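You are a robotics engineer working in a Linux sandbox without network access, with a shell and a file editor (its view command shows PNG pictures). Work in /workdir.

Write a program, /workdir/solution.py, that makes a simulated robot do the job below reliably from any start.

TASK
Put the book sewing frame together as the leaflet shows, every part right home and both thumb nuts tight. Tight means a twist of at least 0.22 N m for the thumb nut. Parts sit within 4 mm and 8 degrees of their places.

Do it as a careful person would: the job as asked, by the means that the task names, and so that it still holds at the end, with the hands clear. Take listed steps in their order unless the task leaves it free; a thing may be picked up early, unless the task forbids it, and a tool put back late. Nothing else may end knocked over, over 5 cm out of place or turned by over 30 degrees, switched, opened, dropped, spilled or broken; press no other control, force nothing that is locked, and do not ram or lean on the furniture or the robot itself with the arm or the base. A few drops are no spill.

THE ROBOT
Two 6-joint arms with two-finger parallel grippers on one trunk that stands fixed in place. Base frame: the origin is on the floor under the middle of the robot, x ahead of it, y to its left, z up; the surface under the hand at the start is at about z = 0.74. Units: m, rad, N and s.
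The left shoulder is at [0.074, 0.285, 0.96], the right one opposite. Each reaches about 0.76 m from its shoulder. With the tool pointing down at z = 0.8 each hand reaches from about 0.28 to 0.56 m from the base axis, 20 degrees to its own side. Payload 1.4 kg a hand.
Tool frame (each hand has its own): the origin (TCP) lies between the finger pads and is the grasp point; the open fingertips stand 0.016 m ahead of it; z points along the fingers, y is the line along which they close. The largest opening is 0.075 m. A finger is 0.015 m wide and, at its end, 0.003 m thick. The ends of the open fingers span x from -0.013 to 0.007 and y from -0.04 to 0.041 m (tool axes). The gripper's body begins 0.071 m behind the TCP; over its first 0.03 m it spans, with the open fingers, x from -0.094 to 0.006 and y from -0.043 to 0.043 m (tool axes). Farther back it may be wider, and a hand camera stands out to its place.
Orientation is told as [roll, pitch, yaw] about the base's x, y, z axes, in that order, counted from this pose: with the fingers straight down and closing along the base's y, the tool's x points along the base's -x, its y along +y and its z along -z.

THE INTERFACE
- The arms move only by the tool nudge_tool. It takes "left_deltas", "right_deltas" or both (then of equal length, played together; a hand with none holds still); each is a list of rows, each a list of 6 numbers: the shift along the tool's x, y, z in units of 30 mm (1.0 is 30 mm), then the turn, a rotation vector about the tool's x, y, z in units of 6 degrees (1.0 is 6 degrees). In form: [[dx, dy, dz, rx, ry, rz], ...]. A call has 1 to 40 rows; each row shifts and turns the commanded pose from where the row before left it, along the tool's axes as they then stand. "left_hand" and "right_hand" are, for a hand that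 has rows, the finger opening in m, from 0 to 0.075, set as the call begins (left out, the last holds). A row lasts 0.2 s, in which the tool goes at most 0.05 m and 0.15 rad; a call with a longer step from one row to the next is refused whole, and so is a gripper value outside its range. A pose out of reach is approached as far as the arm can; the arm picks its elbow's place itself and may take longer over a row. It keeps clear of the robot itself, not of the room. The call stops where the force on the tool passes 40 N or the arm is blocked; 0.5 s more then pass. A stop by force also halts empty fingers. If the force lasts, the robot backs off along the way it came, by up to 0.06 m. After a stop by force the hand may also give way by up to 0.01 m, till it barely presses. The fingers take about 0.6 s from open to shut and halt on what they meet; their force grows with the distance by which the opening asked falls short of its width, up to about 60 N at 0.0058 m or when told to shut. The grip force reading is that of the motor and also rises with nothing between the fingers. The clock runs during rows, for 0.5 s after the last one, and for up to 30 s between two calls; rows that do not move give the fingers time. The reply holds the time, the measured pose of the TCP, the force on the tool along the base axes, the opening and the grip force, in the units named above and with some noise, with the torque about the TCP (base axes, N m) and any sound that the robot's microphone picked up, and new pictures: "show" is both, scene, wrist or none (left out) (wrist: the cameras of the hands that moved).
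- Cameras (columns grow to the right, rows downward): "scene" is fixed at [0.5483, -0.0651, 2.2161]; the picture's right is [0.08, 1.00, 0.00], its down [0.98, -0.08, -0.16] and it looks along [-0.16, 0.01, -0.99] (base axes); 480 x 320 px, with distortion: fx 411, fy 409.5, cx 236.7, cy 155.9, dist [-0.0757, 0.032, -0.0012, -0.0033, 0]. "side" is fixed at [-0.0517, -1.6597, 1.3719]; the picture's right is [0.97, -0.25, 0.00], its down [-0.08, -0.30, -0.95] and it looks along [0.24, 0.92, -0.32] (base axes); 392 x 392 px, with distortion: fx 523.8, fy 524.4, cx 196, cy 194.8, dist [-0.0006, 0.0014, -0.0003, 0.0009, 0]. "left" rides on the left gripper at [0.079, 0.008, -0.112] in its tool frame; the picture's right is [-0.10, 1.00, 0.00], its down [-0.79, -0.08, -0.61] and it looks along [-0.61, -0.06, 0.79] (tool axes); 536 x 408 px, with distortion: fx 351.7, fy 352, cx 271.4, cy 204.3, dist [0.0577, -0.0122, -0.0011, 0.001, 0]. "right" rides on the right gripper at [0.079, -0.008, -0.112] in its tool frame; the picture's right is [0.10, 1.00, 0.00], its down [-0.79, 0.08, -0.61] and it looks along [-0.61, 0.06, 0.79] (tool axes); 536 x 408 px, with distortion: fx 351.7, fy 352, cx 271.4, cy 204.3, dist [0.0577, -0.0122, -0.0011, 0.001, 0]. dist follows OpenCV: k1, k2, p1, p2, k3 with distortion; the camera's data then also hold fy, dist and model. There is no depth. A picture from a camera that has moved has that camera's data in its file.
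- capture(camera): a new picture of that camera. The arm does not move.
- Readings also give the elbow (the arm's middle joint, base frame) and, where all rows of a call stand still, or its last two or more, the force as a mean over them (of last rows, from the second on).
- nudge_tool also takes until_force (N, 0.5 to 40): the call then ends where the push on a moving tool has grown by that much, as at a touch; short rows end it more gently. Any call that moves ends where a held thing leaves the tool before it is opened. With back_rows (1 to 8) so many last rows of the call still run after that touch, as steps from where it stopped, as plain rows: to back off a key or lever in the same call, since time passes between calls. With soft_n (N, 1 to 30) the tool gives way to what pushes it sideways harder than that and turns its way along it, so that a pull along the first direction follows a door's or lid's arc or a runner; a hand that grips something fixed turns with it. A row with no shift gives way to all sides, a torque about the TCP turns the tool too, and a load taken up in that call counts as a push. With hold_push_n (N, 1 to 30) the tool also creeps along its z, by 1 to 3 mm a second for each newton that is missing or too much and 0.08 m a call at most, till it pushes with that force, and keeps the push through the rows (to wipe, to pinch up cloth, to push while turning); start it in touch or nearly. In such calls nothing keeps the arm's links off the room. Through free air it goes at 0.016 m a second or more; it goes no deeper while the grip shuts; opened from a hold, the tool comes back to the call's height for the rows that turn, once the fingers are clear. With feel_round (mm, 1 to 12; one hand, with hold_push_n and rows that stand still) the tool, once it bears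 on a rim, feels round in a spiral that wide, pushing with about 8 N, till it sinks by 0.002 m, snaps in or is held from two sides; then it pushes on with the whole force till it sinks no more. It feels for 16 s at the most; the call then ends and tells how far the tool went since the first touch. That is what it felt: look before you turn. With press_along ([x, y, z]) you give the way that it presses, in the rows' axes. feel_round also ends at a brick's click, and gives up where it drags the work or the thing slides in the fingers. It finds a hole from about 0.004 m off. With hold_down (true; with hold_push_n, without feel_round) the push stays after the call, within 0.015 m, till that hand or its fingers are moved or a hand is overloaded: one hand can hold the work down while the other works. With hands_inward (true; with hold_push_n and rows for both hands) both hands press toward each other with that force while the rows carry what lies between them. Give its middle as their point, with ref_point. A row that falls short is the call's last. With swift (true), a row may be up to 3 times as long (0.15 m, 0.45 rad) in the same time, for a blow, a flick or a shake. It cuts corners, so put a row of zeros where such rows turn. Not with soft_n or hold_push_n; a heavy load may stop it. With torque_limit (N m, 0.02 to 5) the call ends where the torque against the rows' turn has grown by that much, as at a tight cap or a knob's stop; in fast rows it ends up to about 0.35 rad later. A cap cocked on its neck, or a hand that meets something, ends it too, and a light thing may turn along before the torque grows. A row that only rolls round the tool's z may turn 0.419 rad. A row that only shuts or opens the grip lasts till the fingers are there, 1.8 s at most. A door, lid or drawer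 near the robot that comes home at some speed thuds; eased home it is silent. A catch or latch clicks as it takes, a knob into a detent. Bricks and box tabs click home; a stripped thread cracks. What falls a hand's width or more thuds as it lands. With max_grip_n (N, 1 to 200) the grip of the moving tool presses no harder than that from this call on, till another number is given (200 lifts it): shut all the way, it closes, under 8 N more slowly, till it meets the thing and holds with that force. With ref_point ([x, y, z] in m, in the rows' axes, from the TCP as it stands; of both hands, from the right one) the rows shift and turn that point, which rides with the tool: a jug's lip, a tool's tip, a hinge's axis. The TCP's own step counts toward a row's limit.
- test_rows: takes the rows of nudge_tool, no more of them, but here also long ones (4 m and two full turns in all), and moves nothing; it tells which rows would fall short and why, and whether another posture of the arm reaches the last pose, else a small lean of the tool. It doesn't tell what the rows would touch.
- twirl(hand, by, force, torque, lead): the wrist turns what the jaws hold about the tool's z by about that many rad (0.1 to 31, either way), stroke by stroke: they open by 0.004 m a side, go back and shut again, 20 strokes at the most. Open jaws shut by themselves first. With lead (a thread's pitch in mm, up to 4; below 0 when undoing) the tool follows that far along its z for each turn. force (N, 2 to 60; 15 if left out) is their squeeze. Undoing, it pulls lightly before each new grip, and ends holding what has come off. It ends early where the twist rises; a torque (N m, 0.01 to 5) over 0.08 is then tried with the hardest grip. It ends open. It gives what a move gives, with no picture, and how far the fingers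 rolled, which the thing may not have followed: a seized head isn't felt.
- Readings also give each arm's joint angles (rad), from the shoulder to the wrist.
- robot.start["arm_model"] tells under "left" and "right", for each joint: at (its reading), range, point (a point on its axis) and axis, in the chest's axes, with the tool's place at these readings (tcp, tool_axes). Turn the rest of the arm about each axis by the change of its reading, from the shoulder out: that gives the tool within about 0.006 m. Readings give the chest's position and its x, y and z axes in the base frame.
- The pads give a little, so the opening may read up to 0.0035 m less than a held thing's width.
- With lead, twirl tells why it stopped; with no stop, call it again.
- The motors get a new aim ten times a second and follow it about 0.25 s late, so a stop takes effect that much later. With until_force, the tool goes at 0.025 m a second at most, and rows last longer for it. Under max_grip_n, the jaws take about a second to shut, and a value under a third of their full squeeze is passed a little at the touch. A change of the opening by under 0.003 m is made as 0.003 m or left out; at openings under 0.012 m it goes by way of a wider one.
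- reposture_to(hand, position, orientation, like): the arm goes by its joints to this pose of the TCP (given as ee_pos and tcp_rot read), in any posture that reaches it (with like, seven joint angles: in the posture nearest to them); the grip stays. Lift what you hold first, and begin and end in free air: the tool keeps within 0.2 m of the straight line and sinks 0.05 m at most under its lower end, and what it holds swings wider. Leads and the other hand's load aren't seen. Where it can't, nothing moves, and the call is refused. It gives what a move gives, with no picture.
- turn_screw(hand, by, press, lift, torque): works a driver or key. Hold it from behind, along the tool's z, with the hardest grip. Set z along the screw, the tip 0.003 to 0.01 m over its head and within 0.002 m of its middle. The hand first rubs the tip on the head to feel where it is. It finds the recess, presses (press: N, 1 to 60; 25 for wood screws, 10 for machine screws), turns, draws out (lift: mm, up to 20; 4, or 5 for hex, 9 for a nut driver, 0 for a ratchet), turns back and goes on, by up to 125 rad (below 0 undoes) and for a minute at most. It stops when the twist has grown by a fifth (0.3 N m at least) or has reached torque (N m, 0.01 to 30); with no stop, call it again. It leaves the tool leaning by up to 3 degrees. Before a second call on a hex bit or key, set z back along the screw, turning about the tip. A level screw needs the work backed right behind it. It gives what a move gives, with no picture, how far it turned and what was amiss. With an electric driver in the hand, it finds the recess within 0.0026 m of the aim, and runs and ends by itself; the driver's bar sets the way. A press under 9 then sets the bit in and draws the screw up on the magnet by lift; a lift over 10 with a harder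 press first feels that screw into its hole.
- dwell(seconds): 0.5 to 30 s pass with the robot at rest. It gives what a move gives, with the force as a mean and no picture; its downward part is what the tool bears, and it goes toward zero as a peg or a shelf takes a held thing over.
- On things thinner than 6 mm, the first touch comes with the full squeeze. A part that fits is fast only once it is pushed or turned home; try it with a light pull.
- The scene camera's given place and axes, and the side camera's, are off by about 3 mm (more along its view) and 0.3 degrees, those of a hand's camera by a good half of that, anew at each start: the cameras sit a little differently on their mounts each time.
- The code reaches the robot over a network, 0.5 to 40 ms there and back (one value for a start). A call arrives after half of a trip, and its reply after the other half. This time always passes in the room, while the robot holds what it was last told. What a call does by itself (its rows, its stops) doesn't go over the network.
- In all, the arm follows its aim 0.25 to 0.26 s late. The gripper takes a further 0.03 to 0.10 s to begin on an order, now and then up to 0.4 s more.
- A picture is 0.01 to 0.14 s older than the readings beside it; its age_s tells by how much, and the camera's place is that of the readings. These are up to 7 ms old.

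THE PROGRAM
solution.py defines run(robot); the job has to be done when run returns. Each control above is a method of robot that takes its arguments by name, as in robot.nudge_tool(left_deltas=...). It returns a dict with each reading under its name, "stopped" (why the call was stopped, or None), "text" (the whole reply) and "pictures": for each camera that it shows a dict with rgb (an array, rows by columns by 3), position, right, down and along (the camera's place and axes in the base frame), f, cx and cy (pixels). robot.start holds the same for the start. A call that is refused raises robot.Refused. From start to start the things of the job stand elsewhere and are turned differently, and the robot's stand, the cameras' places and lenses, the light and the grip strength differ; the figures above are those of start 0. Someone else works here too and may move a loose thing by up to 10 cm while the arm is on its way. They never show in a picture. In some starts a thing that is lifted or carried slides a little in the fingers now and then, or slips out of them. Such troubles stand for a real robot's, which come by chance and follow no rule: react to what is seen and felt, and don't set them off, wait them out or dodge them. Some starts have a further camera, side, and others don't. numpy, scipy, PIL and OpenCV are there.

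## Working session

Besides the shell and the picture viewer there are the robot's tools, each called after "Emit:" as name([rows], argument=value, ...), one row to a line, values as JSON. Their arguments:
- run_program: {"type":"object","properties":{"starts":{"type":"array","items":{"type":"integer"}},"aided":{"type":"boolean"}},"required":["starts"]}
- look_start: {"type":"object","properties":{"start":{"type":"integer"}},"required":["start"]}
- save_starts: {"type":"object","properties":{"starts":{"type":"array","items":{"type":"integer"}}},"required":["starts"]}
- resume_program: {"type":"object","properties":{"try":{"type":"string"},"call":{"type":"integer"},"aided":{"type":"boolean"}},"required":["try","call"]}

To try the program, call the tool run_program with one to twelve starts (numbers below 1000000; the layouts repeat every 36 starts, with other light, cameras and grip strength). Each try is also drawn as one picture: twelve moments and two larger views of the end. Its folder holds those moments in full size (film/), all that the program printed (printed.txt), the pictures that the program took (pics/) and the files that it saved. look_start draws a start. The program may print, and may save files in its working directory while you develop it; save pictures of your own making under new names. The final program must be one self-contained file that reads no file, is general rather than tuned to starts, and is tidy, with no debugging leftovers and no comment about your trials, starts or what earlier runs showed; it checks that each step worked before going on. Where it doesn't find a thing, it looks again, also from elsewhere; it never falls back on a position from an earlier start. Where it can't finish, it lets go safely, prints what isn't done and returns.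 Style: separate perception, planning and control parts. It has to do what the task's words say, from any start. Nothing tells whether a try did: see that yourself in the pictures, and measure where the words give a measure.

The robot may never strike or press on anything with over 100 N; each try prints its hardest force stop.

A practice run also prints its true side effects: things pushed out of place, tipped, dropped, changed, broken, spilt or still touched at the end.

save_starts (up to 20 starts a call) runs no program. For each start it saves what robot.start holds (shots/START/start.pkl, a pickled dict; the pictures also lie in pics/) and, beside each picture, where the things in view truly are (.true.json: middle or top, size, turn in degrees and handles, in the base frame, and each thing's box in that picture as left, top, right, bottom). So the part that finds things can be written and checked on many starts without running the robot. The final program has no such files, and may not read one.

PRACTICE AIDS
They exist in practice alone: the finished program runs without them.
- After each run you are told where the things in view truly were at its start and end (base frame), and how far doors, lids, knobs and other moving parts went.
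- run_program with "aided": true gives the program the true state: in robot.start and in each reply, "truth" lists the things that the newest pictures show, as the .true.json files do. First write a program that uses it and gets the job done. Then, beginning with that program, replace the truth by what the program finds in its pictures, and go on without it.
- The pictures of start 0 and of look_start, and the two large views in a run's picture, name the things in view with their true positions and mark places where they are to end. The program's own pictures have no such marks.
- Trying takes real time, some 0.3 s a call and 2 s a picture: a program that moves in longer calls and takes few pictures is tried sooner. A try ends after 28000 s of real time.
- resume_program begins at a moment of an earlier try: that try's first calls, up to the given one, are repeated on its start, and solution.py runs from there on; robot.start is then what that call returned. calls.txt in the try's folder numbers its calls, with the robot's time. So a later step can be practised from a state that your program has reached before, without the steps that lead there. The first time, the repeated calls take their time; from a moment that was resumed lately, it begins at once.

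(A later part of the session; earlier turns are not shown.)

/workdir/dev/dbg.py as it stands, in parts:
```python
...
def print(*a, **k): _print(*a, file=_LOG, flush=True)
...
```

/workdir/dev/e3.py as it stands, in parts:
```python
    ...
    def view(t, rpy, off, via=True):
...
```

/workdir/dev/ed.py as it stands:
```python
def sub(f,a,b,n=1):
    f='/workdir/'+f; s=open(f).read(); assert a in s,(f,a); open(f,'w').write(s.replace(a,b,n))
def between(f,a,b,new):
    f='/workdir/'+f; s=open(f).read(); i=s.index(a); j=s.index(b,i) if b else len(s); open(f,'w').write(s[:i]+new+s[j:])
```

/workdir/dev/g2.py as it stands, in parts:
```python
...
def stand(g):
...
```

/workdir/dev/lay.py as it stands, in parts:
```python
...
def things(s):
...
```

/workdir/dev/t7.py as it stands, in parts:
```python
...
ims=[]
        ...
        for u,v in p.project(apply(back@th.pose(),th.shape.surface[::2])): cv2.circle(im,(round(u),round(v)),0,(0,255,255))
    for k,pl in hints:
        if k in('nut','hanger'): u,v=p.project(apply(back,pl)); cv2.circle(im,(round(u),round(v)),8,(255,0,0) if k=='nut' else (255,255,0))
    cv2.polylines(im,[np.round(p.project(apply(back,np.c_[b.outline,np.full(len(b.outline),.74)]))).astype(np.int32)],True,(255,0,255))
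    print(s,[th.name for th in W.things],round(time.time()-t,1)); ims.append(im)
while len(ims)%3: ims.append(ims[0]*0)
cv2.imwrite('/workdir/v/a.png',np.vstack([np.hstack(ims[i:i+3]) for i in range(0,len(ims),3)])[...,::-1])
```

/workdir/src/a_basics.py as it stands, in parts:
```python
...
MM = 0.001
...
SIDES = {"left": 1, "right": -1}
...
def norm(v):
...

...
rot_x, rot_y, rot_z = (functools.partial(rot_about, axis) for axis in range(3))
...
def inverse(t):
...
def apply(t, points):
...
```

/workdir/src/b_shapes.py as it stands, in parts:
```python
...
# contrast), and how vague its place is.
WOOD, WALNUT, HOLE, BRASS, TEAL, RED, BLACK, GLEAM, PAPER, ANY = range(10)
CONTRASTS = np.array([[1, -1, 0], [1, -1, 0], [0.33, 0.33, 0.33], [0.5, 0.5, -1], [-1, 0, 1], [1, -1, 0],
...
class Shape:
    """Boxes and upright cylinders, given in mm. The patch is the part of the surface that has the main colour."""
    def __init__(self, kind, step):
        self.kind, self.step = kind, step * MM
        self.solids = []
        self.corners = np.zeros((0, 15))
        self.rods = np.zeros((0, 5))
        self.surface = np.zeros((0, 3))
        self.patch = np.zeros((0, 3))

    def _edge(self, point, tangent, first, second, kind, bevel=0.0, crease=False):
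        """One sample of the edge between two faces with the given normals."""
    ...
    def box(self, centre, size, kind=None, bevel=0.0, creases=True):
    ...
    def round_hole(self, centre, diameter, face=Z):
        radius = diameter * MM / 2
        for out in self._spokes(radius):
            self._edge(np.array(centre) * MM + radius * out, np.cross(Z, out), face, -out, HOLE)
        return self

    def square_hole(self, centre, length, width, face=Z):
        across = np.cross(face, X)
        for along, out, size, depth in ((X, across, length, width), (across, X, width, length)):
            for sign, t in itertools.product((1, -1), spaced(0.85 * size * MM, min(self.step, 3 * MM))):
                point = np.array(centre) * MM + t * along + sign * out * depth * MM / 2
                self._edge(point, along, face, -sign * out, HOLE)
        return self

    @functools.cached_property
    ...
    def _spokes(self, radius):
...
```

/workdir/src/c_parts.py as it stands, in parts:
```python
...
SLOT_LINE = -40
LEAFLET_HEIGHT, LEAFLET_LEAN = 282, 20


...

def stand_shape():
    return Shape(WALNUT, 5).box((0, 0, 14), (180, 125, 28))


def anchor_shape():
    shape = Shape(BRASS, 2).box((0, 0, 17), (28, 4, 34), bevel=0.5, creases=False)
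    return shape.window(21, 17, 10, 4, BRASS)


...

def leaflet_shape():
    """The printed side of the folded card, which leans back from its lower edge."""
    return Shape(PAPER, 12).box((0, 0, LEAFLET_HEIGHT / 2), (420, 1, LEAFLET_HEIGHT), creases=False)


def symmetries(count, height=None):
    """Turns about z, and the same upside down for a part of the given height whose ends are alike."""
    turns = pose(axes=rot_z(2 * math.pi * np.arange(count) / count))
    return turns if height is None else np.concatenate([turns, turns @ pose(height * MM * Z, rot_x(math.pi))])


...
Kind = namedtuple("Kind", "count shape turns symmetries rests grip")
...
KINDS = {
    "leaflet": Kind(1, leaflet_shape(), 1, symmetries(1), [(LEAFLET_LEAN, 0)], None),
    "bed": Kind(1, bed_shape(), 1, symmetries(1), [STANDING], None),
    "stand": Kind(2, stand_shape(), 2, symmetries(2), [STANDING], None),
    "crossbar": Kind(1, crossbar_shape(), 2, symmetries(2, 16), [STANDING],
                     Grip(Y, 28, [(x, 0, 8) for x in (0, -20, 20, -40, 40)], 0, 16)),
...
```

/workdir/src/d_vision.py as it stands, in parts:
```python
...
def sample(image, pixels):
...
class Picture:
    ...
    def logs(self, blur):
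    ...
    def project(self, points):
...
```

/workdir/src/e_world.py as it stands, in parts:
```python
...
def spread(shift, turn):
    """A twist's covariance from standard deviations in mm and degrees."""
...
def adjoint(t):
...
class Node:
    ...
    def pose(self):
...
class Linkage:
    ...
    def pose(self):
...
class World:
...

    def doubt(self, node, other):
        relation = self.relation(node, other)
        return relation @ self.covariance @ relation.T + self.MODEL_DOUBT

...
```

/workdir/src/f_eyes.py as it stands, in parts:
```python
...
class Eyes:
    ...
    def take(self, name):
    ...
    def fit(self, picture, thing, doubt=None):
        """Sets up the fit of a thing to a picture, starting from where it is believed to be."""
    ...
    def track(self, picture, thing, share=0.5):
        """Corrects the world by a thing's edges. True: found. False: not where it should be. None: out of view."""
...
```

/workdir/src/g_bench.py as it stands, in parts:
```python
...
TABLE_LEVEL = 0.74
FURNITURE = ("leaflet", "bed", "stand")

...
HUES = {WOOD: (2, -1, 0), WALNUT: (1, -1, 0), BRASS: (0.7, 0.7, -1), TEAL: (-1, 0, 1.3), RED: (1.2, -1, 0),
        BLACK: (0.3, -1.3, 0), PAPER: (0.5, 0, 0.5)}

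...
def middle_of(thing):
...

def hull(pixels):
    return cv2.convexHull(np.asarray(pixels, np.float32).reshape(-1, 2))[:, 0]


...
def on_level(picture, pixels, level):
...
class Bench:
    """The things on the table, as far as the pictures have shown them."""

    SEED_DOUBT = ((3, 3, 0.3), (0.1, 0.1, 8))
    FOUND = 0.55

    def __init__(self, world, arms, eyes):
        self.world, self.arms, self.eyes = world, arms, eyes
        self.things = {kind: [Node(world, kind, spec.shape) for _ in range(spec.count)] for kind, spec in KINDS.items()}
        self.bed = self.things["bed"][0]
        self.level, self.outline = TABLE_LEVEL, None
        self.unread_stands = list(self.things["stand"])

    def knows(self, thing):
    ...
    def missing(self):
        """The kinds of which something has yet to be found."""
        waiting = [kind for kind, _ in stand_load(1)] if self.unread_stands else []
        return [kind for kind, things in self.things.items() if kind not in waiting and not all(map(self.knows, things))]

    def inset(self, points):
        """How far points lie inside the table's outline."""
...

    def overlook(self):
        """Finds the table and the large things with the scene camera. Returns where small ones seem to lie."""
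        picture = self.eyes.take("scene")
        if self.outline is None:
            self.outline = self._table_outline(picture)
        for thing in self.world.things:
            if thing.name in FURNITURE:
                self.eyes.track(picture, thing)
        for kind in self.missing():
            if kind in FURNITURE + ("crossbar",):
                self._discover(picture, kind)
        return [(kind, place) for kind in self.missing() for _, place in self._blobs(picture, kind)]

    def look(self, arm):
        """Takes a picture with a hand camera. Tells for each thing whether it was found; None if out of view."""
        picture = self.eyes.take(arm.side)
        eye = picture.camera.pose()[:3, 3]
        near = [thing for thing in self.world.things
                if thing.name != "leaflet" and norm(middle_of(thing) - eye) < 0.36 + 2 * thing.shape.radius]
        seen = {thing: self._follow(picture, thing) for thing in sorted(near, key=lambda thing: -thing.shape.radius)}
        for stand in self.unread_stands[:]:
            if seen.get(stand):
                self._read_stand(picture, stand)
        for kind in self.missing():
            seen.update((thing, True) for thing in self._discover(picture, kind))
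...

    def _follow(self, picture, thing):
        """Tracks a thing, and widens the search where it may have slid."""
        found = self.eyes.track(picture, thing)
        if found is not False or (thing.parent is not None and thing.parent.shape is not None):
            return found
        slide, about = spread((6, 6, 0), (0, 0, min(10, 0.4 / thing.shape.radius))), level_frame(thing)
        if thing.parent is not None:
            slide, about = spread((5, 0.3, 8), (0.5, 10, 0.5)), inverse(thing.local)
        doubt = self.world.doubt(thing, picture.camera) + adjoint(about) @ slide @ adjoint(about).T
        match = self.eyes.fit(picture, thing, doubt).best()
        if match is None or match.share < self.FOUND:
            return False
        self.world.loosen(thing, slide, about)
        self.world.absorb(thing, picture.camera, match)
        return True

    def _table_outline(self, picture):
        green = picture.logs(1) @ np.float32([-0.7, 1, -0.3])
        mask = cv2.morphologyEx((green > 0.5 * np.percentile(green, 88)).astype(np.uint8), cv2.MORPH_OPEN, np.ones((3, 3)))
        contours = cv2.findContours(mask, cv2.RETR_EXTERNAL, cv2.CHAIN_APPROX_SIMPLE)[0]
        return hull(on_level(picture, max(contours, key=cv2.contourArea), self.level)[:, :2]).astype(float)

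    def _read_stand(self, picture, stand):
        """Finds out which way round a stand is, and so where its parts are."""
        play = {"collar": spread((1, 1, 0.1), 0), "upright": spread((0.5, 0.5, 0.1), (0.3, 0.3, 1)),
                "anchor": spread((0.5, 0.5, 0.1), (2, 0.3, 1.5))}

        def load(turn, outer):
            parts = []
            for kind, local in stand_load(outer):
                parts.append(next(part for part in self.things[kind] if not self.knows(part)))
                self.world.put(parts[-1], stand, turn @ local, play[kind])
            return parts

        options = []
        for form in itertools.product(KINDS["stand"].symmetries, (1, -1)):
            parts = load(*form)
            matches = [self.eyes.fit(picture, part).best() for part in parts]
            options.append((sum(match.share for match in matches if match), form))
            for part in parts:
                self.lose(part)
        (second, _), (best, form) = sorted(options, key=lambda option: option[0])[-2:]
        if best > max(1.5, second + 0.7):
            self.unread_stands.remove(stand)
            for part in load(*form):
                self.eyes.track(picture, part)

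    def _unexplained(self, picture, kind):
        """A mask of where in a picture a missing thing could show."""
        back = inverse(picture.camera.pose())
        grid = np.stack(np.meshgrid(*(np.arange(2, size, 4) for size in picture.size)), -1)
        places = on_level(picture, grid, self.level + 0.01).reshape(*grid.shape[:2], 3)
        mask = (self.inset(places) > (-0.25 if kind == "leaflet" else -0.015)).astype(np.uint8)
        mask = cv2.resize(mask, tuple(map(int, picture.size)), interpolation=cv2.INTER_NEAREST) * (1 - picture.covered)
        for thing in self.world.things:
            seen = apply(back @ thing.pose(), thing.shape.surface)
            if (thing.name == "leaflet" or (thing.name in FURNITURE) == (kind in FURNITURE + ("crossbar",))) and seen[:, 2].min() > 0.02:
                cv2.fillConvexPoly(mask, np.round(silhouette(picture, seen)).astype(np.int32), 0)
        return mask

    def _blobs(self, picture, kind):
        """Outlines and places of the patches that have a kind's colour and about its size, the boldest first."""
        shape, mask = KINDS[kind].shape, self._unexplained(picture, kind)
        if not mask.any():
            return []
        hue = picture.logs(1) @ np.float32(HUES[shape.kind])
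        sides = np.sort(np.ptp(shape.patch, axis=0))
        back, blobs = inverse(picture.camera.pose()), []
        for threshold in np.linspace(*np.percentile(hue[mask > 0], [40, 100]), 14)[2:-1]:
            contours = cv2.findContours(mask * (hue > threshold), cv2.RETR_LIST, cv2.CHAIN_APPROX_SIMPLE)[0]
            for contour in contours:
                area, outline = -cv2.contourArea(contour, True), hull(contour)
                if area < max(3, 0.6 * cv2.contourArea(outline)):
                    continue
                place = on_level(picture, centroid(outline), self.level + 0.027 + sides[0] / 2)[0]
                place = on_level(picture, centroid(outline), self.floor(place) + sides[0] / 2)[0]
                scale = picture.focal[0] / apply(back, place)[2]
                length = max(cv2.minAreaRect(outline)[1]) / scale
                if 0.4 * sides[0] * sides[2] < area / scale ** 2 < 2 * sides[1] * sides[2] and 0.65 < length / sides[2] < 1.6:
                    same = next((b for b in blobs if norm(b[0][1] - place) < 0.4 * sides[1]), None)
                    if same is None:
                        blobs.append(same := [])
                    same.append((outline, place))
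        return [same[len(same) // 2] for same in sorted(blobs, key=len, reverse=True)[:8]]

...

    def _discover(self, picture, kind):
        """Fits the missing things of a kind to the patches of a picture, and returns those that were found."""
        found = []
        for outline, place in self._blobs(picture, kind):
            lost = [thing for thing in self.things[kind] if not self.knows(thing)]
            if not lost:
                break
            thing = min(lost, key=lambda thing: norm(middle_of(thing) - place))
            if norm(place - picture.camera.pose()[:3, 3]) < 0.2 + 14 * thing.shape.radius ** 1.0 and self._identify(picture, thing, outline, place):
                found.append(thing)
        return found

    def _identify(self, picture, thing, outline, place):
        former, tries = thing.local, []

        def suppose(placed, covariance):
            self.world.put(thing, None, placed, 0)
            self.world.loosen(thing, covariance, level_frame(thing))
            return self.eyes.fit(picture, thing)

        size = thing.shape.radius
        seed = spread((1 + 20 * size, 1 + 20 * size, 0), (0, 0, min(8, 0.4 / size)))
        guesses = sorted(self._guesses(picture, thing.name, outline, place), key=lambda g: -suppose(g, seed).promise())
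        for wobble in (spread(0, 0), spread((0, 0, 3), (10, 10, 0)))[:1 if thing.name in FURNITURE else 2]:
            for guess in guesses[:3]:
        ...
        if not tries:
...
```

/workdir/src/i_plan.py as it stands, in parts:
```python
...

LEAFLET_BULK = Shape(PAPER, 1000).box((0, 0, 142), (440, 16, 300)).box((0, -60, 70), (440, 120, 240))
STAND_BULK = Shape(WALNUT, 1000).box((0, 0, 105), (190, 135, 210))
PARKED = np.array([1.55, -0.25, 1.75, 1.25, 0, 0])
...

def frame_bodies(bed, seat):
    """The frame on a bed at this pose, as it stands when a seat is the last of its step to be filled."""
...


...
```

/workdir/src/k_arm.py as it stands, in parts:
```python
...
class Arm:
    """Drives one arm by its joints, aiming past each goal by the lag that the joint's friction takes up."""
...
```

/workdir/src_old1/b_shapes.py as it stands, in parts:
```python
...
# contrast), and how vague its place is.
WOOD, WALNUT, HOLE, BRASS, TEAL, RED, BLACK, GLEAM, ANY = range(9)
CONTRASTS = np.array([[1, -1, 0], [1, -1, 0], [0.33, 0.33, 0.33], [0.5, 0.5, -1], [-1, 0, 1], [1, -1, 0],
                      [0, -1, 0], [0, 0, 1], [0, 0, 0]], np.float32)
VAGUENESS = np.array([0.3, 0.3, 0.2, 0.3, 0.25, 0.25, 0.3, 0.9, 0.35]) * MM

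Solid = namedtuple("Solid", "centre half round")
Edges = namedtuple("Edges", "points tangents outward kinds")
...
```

View /workdir/v/a.png

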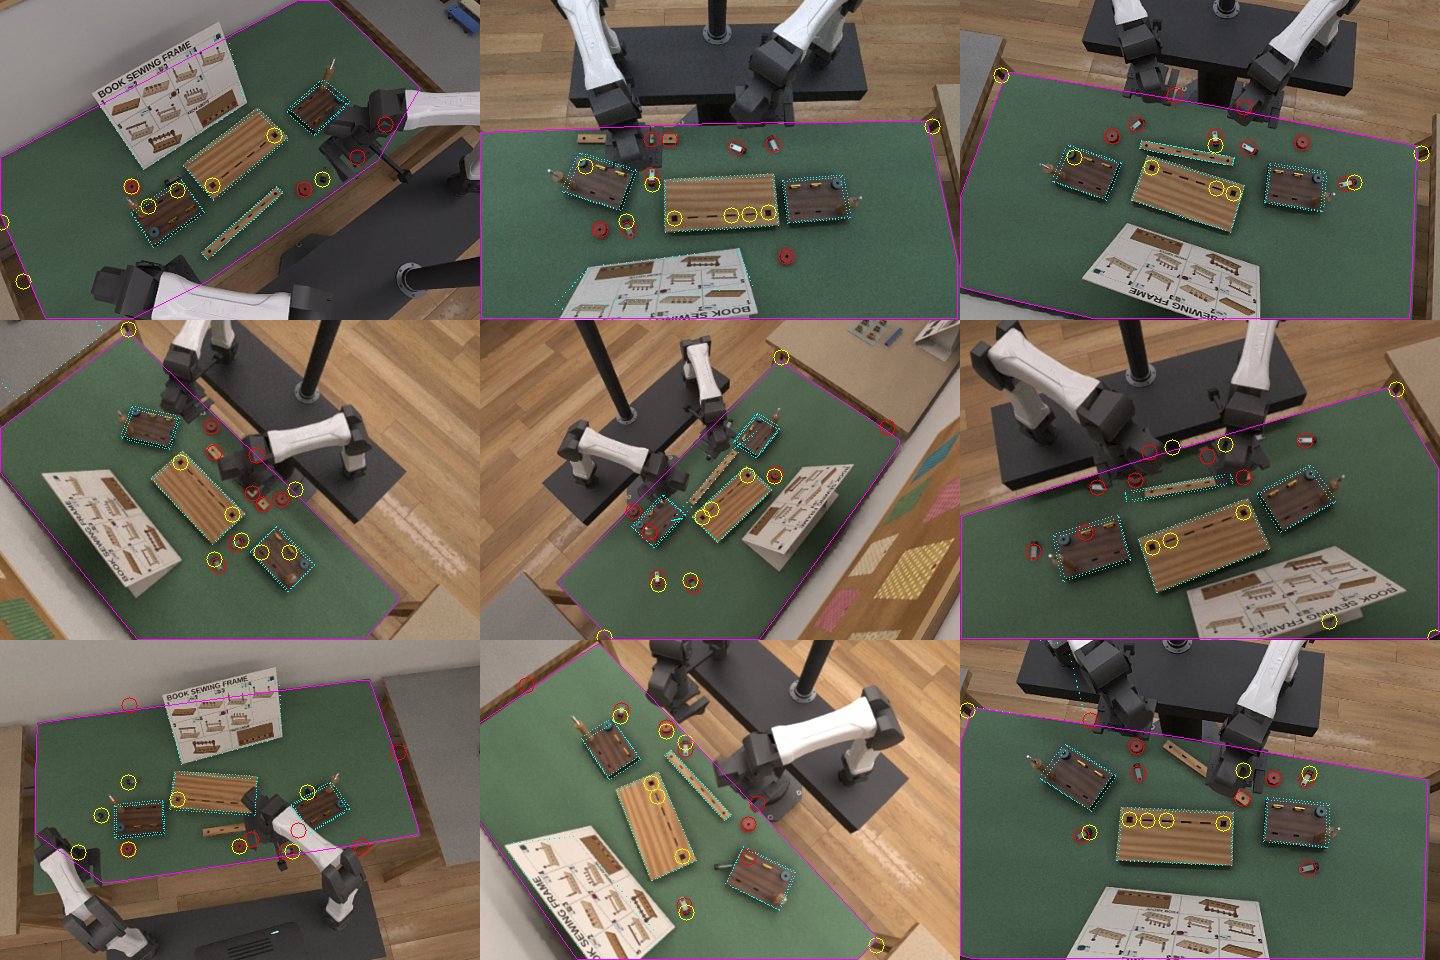

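```bash
cd /workdir/dev && python - <<'E'
from ed import *
between('src/g_bench.py','    def overlook(self):','    def _follow(self','''    def overlook(self):
        """Finds the table and the large things with the scene camera. Returns places where something else lies."""
        picture = self.eyes.take("scene")
        if self.outline is None:
            self._find_table(picture)
        for thing in filter(self.knows, self.things["bed"] + self.things["stand"]):
            self.eyes.track(picture, thing)
        for kind in ("bed", "stand", "crossbar"):
            self._discover(picture, kind, np.inf)
        return [place for _, place in self._blobs(picture, "nut", False)]

    def look(self, arm):
        """Takes a picture with a hand camera. Tells for each thing whether it was found; None if out of view."""
        picture = self.eyes.take(arm.side)
        eye = picture.camera.pose()[:3, 3]
        near = [thing for thing in self.world.things if norm(middle_of(thing) - eye) < sight_range(thing.shape)]
        seen = {thing: self._follow(picture, thing) for thing in sorted(near, key=lambda thing: -thing.shape.radius)}
        for thing in filter(seen.get, self.unread[:]):
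            (self._read_bed if thing is self.bed else self._read_stand)(picture, thing)
        for kind in self.missing():
            seen.update((thing, True) for thing in self._discover(picture, kind, sight_range(KINDS[kind].shape)))
        return seen

''')
between('src/g_bench.py','    def _table_outline','    def _read_stand','''    def _find_table(self, picture):
        """Finds the outline of the green table top and the leaflet that stands on it."""
        green = picture.logs(1) @ np.float32([-0.7, 1, -0.3])
        green = cv2.morphologyEx((green > 0.5 * np.percentile(green, 88)).astype(np.uint8), cv2.MORPH_OPEN, np.ones((3, 3)))
        contours = cv2.findContours(green, cv2.RETR_EXTERNAL, cv2.CHAIN_APPROX_SIMPLE)[0]
        self.outline = hull(on_level(picture, max(contours, key=cv2.contourArea), self.level)[:, :2]).astype(float)
        blue = cv2.dilate(picture.logs(1)[..., 2], np.ones((3, 3)))
        paper = (1 - green) * np.clip((blue - np.median(blue[green > 0])) / 0.4, 0, 1)
        looks = cv2.GaussianBlur(np.dstack([paper, green]).astype(np.float32), (0, 0), 1.5)
        face = [(0.36 * z, y, z) for y in np.linspace(-0.195, 0.195, 7) for z in (0.02, 0.07, 0.14)]
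        around = [(-0.012, y, 0) for y in np.linspace(-0.2, 0.2, 7)] + [(0.004, y, 0) for y in (-0.24, -0.225, 0.225, 0.24)]
        chance, back = np.random.default_rng(0), inverse(picture.camera.pose())
        best, scope = np.array([0.7, 0, 0]), np.array([0.3, 0.5, 0.9])
        for count in (20000, 2000, 1000):
            x, y, yaw = (best + scope * chance.uniform(-1, 1, (count, 3))).T
            poses = pose(np.column_stack([x, y, np.full(count, self.level)]), rot_z(yaw))
            values = sample(looks, picture.project(apply(back @ poses, np.array(face + around))))
            k = np.argmax(values[:, :len(face), 0].mean(1) + values[:, len(face):, 1].mean(1))
            best, scope, self.leaflet = np.array([x[k], y[k], yaw[k]]), scope / 6, poses[k]

    def _read_bed(self, picture, bed):
        """Finds out along which side of the bed its slots are."""
        scores = []
        for _ in range(2):
            match = self.eyes.fit(picture, bed).best()
            scores.append(match.score if match else 0)
            self.world.relabel(bed, HALF_TURN)
        if abs(scores[0] - scores[1]) > 12:
            self.unread.remove(bed)
        if scores[1] > scores[0]:
            self.world.relabel(bed, HALF_TURN)

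''')
sub('src/g_bench.py','''            self.unread_stands.remove(stand)
            for part in load(*form):
''','''            self.unread.remove(stand)
            self.world.relabel(stand, form[0])
            stand.shape = stand_shape(form[1])
            for part in load(np.eye(4), form[1]):
''')
between('src/g_bench.py','    def _unexplained','        if not mask.any():','''    def _unexplained(self, picture, raised):
        """A mask of where in a picture a missing thing could show: on the table, or raised on the bed or a stand."""
        back = inverse(picture.camera.pose())
        grid = np.stack(np.meshgrid(*(np.arange(2, size, 4) for size in picture.size)), -1)
        places = on_level(picture, grid, self.level + 0.01).reshape(*grid.shape[:2], 3)
        mask = cv2.resize((self.inset(places) > -0.015).astype(np.uint8), picture.size.tolist()) * (1 - picture.covered)
        for thing in self.world.things:
            patches = [thing.shape.surface] if not raised or thing.name not in FURNITURE else thing.shape.holes
            for seen in (apply(back @ thing.pose(), patch) for patch in patches):
                if (seen[:, 2] > 0.02).any():
                    outline = np.round(hull(picture.project(seen[seen[:, 2] > 0.02]))).astype(np.int32)
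                    cv2.polylines(cv2.fillConvexPoly(mask, outline, 0), [outline], True, 0, 3)
        return mask

    def _blobs(self, picture, kind, raised):
        """Outlines and places of the patches that have a kind's colour and about its size, the boldest first."""
        shape, mask = KINDS[kind].shape, self._unexplained(picture, raised)
''')
between('src/g_bench.py','    def _discover','    def _identify','''    def _discover(self, picture, kind, within):
        """Fits the missing things of a kind to the patches of a picture, and returns those that were found."""
        lost = [thing for thing in self.things[kind] if not self.knows(thing)]
        raised = kind not in FURNITURE and any(thing.local[2, 3] > 0 for thing in lost)
        found = []
        for outline, place in self._blobs(picture, kind, raised) if lost else ():
            thing = min(lost, key=lambda thing: norm(middle_of(thing) - place), default=None)
            if thing and norm(place - picture.camera.pose()[:3, 3]) < within and self._identify(picture, thing, outline, place):
                lost.remove(thing)
                found.append(thing)
        return found

''')
sub('src/g_bench.py','''        for wobble in (spread(0, 0), spread((0, 0, 3), (10, 10, 0)))[:1 if thing.name in FURNITURE else 2]:''','''        may_lean = thing.name not in FURNITURE and picture.camera.name in self.arms
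        for wobble in (spread(0, 0), spread((0, 0, 3), (10, 10, 0)))[:1 + may_lean]:''')
sub('src/g_bench.py','FURNITURE = ("leaflet", "bed", "stand")','FURNITURE = ("bed", "stand")\nHALF_TURN = pose(axes=rot_z(math.pi))')
sub('src/g_bench.py',', PAPER: (0.5, 0, 0.5)}','}')
sub('src/g_bench.py','''    SEED_DOUBT = ((3, 3, 0.3), (0.1, 0.1, 8))
''','')
sub('src/g_bench.py','''        self.level, self.outline = TABLE_LEVEL, None
        self.unread_stands = list(self.things["stand"])''','''        self.level, self.outline, self.leaflet = TABLE_LEVEL, None, None
        self.unread = self.things["bed"] + self.things["stand"]''')
sub('src/g_bench.py','if self.unread_stands else []','if self.unread else []')
sub('src/g_bench.py','def hull(pixels):','''def sight_range(shape):
    return 0.38 + 2 * shape.radius


def hull(pixels):''')
sub('src/e_world.py','''    def doubt(self, node, other):''','''    def relabel(self, node, turn):
        """Turns a node's frame by a symmetry of its shape."""
        change = np.eye(len(self.covariance))
        change[node.slot, node.slot] = adjoint(inverse(turn))
        self.covariance, node.local = change @ self.covariance @ change.T, node.local @ turn

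    def doubt(self, node, other):''')
between('src/c_parts.py','def stand_shape','def anchor_shape','''def stand_shape(outer=0):
    """A stand in one of its two mirrored forms, or without holes while that is not known."""
    shape = Shape(WALNUT, 5).box((0, 0, 14), (180, 125, 28))
    if outer:
        shape.square_hole((61.5 * outer, 37.5, 28), 17, 17)
        for x in (0, -60.5 * outer):
            shape.square_hole((x, 37.5, 28), 15.6, 5).square_hole((x, -37.5, 28), 29.4, 5.2)
    return shape


''')
between('src/c_parts.py','def leaflet_shape','def symmetries','')
sub('src/c_parts.py','LEAFLET_HEIGHT, LEAFLET_LEAN = 282, 20\n','')
sub('src/c_parts.py','''    "leaflet": Kind(1, leaflet_shape(), 1, symmetries(1), [(LEAFLET_LEAN, 0)], None),
''','')
between('src/b_shapes.py','WOOD, WALNUT','Solid = ','''WOOD, WALNUT, HOLE, BRASS, TEAL, RED, BLACK, GLEAM, ANY = range(9)
CONTRASTS = np.array([[1, -1, 0], [1, -1, 0], [0.33, 0.33, 0.33], [0.5, 0.5, -1], [-1, 0, 1], [1, -1, 0],
                      [0, -1, 0], [0, 0, 1], [0, 0, 0]], np.float32)
VAGUENESS = np.array([0.3, 0.3, 0.2, 0.3, 0.25, 0.25, 0.3, 0.9, 0.35]) * MM

''')
sub('src/b_shapes.py','        self.solids = []\n','        self.solids, self.holes = [], []\n')
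sub('src/b_shapes.py','''        radius = diameter * MM / 2
        for out in self._spokes(radius):
            self._edge(np.array(centre) * MM + radius * out, np.cross(Z, out), face, -out, HOLE)
''','''        radius, first = diameter * MM / 2, len(self.corners)
        for out in self._spokes(radius):
            self._edge(np.array(centre) * MM + radius * out, np.cross(Z, out), face, -out, HOLE)
        self.holes.append(self.corners[first:, :3])
''')
sub('src/b_shapes.py','''        across = np.cross(face, X)
''','''        across, first = np.cross(face, X), len(self.corners)
''')
sub('src/b_shapes.py','''                self._edge(point, along, face, -sign * out, HOLE)
''','''                self._edge(point, along, face, -sign * out, HOLE)
        self.holes.append(self.corners[first:, :3])
''')
between('src/i_plan.py','LEAFLET_BULK','STAND_BULK','''LEAFLET_BULK = Shape(ANY, 1000)
for tier in range(1, 5):
    LEAFLET_BULK.box((96, 0, 35 * tier), (260 - 48 * tier, 440, 70 * tier))
''')
between('src/i_plan.py','    bulky = ','def frame_bodies','''    bodies = [(STAND_BULK if thing.name == "stand" and thing in bench.unread else thing.shape, thing.pose())
              for thing in bench.world.things if thing not in but]
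    return bodies if bench.leaflet is None else bodies + [(LEAFLET_BULK, bench.leaflet)]


''')
sub('dev/t7.py','''    for k,pl in hints:
        if k in('nut','hanger'): u,v=p.project(apply(back,pl)); cv2.circle(im,(round(u),round(v)),8,(255,0,0) if k=='nut' else (255,255,0))''','''    for pl in hints:
        u,v=p.project(apply(back,pl)); cv2.circle(im,(round(u),round(v)),8,(255,255,0))
    cv2.polylines(im,[np.round(p.project(apply(back@b.leaflet,[[0,-.21,0],[0,.21,0],[.096,.21,.265],[.096,-.21,.265]]))).astype(np.int32)],True,(255,0,0))''')
sub('dev/t7.py','''while len(ims)%3: ims.append(ims[0]*0)
cv2.imwrite('/workdir/v/a.png',np.vstack([np.hstack(ims[i:i+3]) for i in range(0,len(ims),3)])[...,::-1])''','''cv2.imwrite('/workdir/v/a.png',cv2.resize(np.vstack([np.hstack(ims[i:i+6]) for i in range(0,len(ims),6)])[...,::-1],None,fx=.65,fy=.65,interpolation=cv2.INTER_AREA))''')
sub('dev/t7.py',"print(s,[th.name for th in W.things],round(time.time()-t,1))","print(s,''.join(th.name[0] for th in W.things),round(time.time()-t,1),end='; ')")
E
cd ..; python dev/t7.py $(seq 0 35)
```

```text
0 bss 4.1; 1 bssc 2.6; 2 bssc 2.2; 3 bssc 2.4; 4 ss 2.3; 5 bssc 2.3; 6 bssc 2.4; 7 bss 3.7; 8 bssc 2.3; 9 bssc 3.4; 10 bssc 2.2; 11 bss 4.3; 12 ss 4.7; 13 s 0.8; 14 bssc 2.3; 15 bss 2.6; 16 bss 2.1; 17 bss 2.3; 18 bssc 2.4; 19 bssc 2.3; 20 bssc 2.4; 21 bss 3.0; 22 bssc 3.2; 23 bssc 2.7; 24 bssc 2.1; 25 bssc 2.5; 26 bssc 2.1; 27 bssc 2.2; 28 bss 2.2; 29 bssc 2.4; 30 ssc 4.1; 31 bssc 2.1; 32 bssc 2.2; 33 bssc 2.6; 34 bss 3.3; 35 bssc 2.3; 
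```

View /workdir/v/a.png

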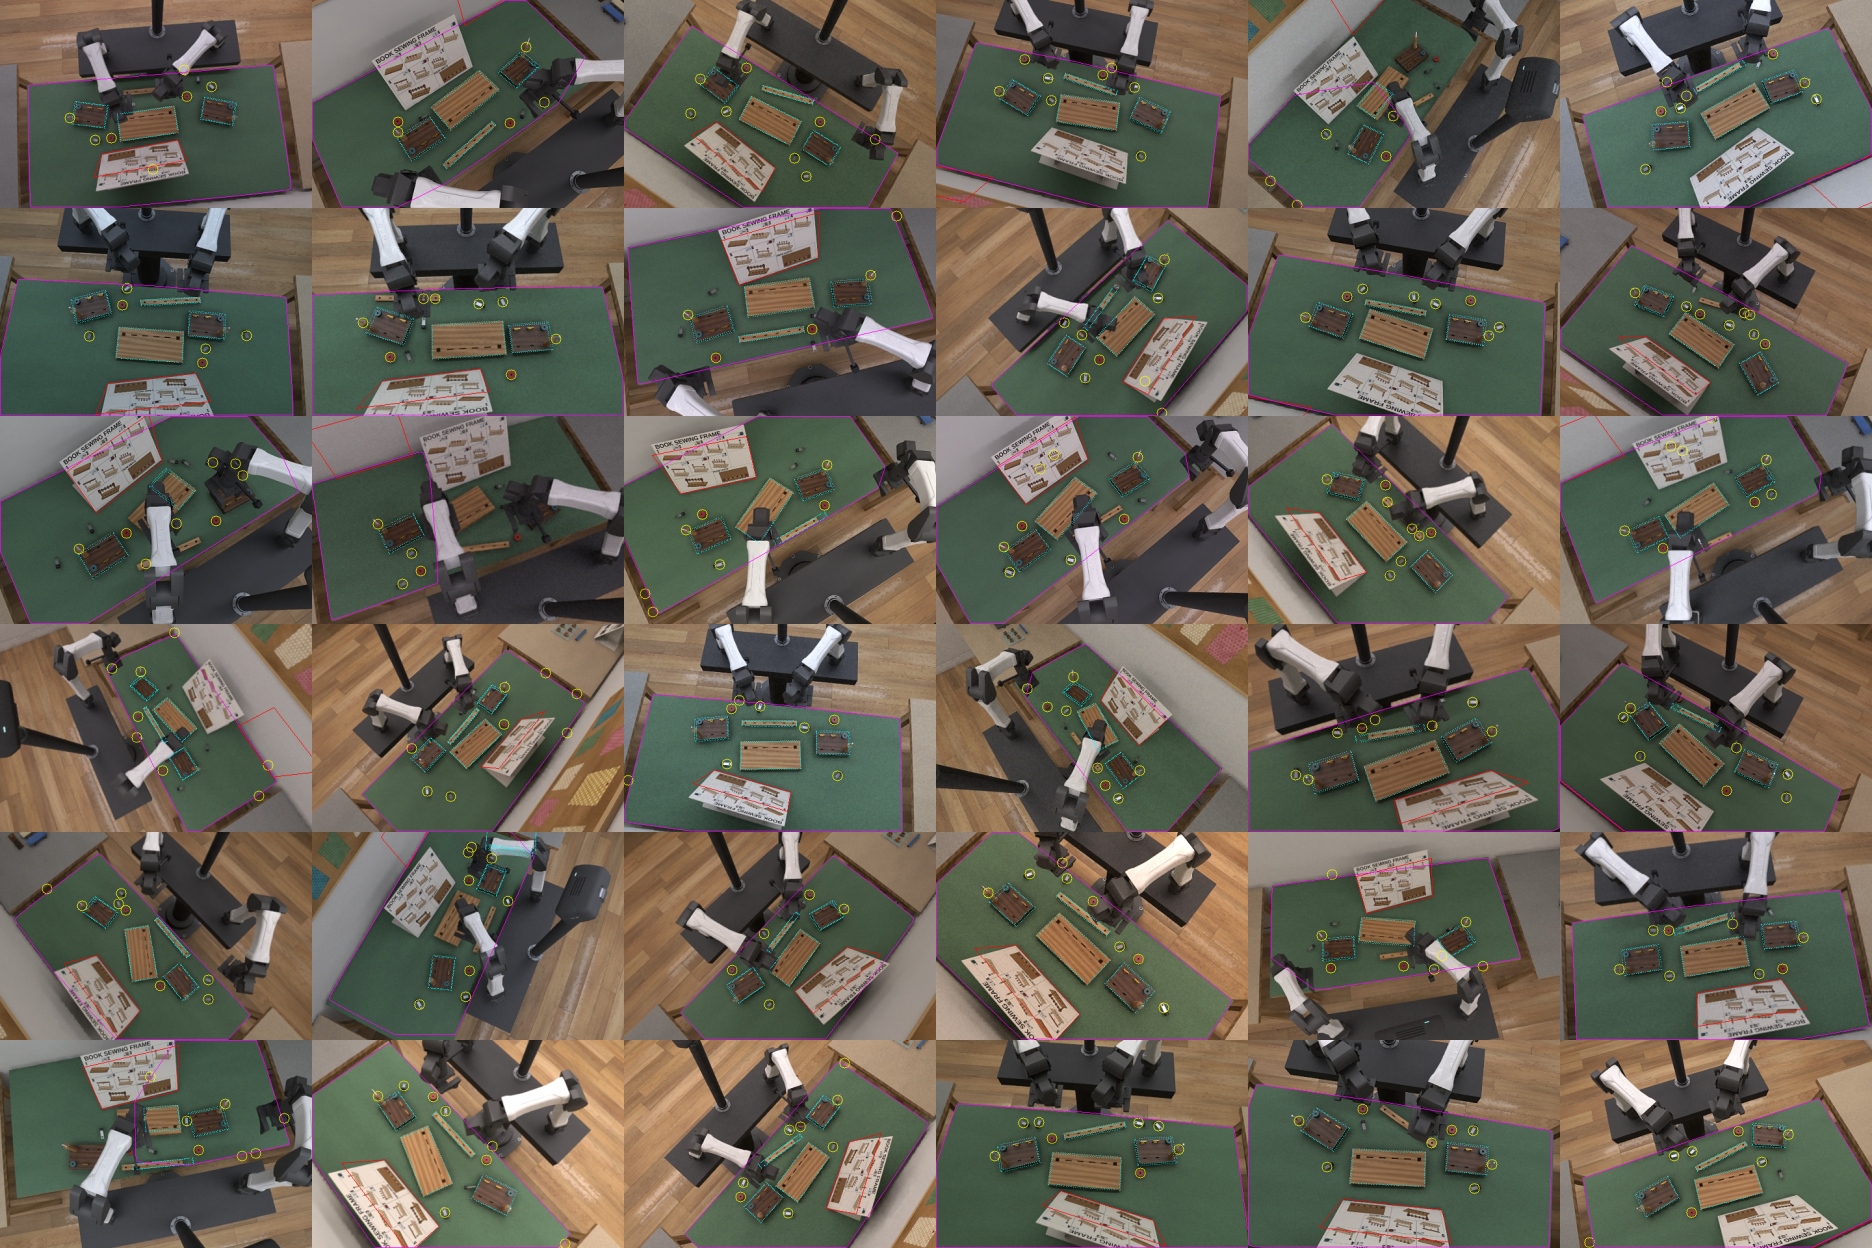

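```bash
cd /workdir/dev && python - <<'E'
from ed import *
between('src/g_bench.py','        best, scope = np.array([0.7','    def _read_bed','''        best, scope = np.array([[0.7, 0, 0]]), np.array([0.3, 0.5, 0.9])
        for count in (20000, 200, 100, 50):
            tries = (best + scope * chance.uniform(-1, 1, (count, len(best), 3))).reshape(-1, 3)
            poses = pose(tries * [1, 1, 0] + self.level * Z, rot_z(tries[:, 2]))
            values = sample(looks, picture.project(apply(back @ poses, np.array(face + around))))
            scores = values[:, :len(face), 0].mean(1) + values[:, len(face):, 1].mean(1)
            order = np.argsort(-scores * (self.inset(apply(poses, 0.06 * X)) > 0))
            best, scope, self.leaflet = tries[order[:30]], scope / 6, poses[order[0]]

''')
E
cd ..; cat > dev/t8.py <<'E'
import sys,time,pickle,os,glob
for f in sorted(glob.glob('/workdir/src/[a-k]_*.py')): exec(compile(open(f).read(),f,'exec'))
ims=[]
for s in range(36):
    class R:
        start=pickle.load(open(f'/workdir/shots/{s}/start.pkl','rb'))
        def capture(camera): return R.start
    W=World(); arms={k:Arm(R,W,k) for k in SIDES}; E=Eyes(R,W,arms); b=Bench(W,arms,E)
    b._find_table(E.take('scene'))
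    for cam in ('scene',)+(('side',) if s%6==0 else ()):
        p=E.take(cam); im=np.array(R.start['pictures'][cam]['rgb']); back=inverse(p.camera.pose())
        px=p.project(apply(back@b.leaflet,[[0,-.21,0],[0,.21,0],[.096,.21,.265],[.096,-.21,.265]]))
        cv2.polylines(im,[np.round(px).astype(np.int32)],True,(255,0,0))
        ims.append(cv2.getRectSubPix(im,(240,200),tuple(map(float,px.mean(0)))))
cv2.imwrite('/workdir/v/a.png',np.vstack([np.hstack(ims[i:i+7]) for i in range(0,len(ims),7)])[...,::-1])
E
python dev/t8.py
```

```text
(no output)
```

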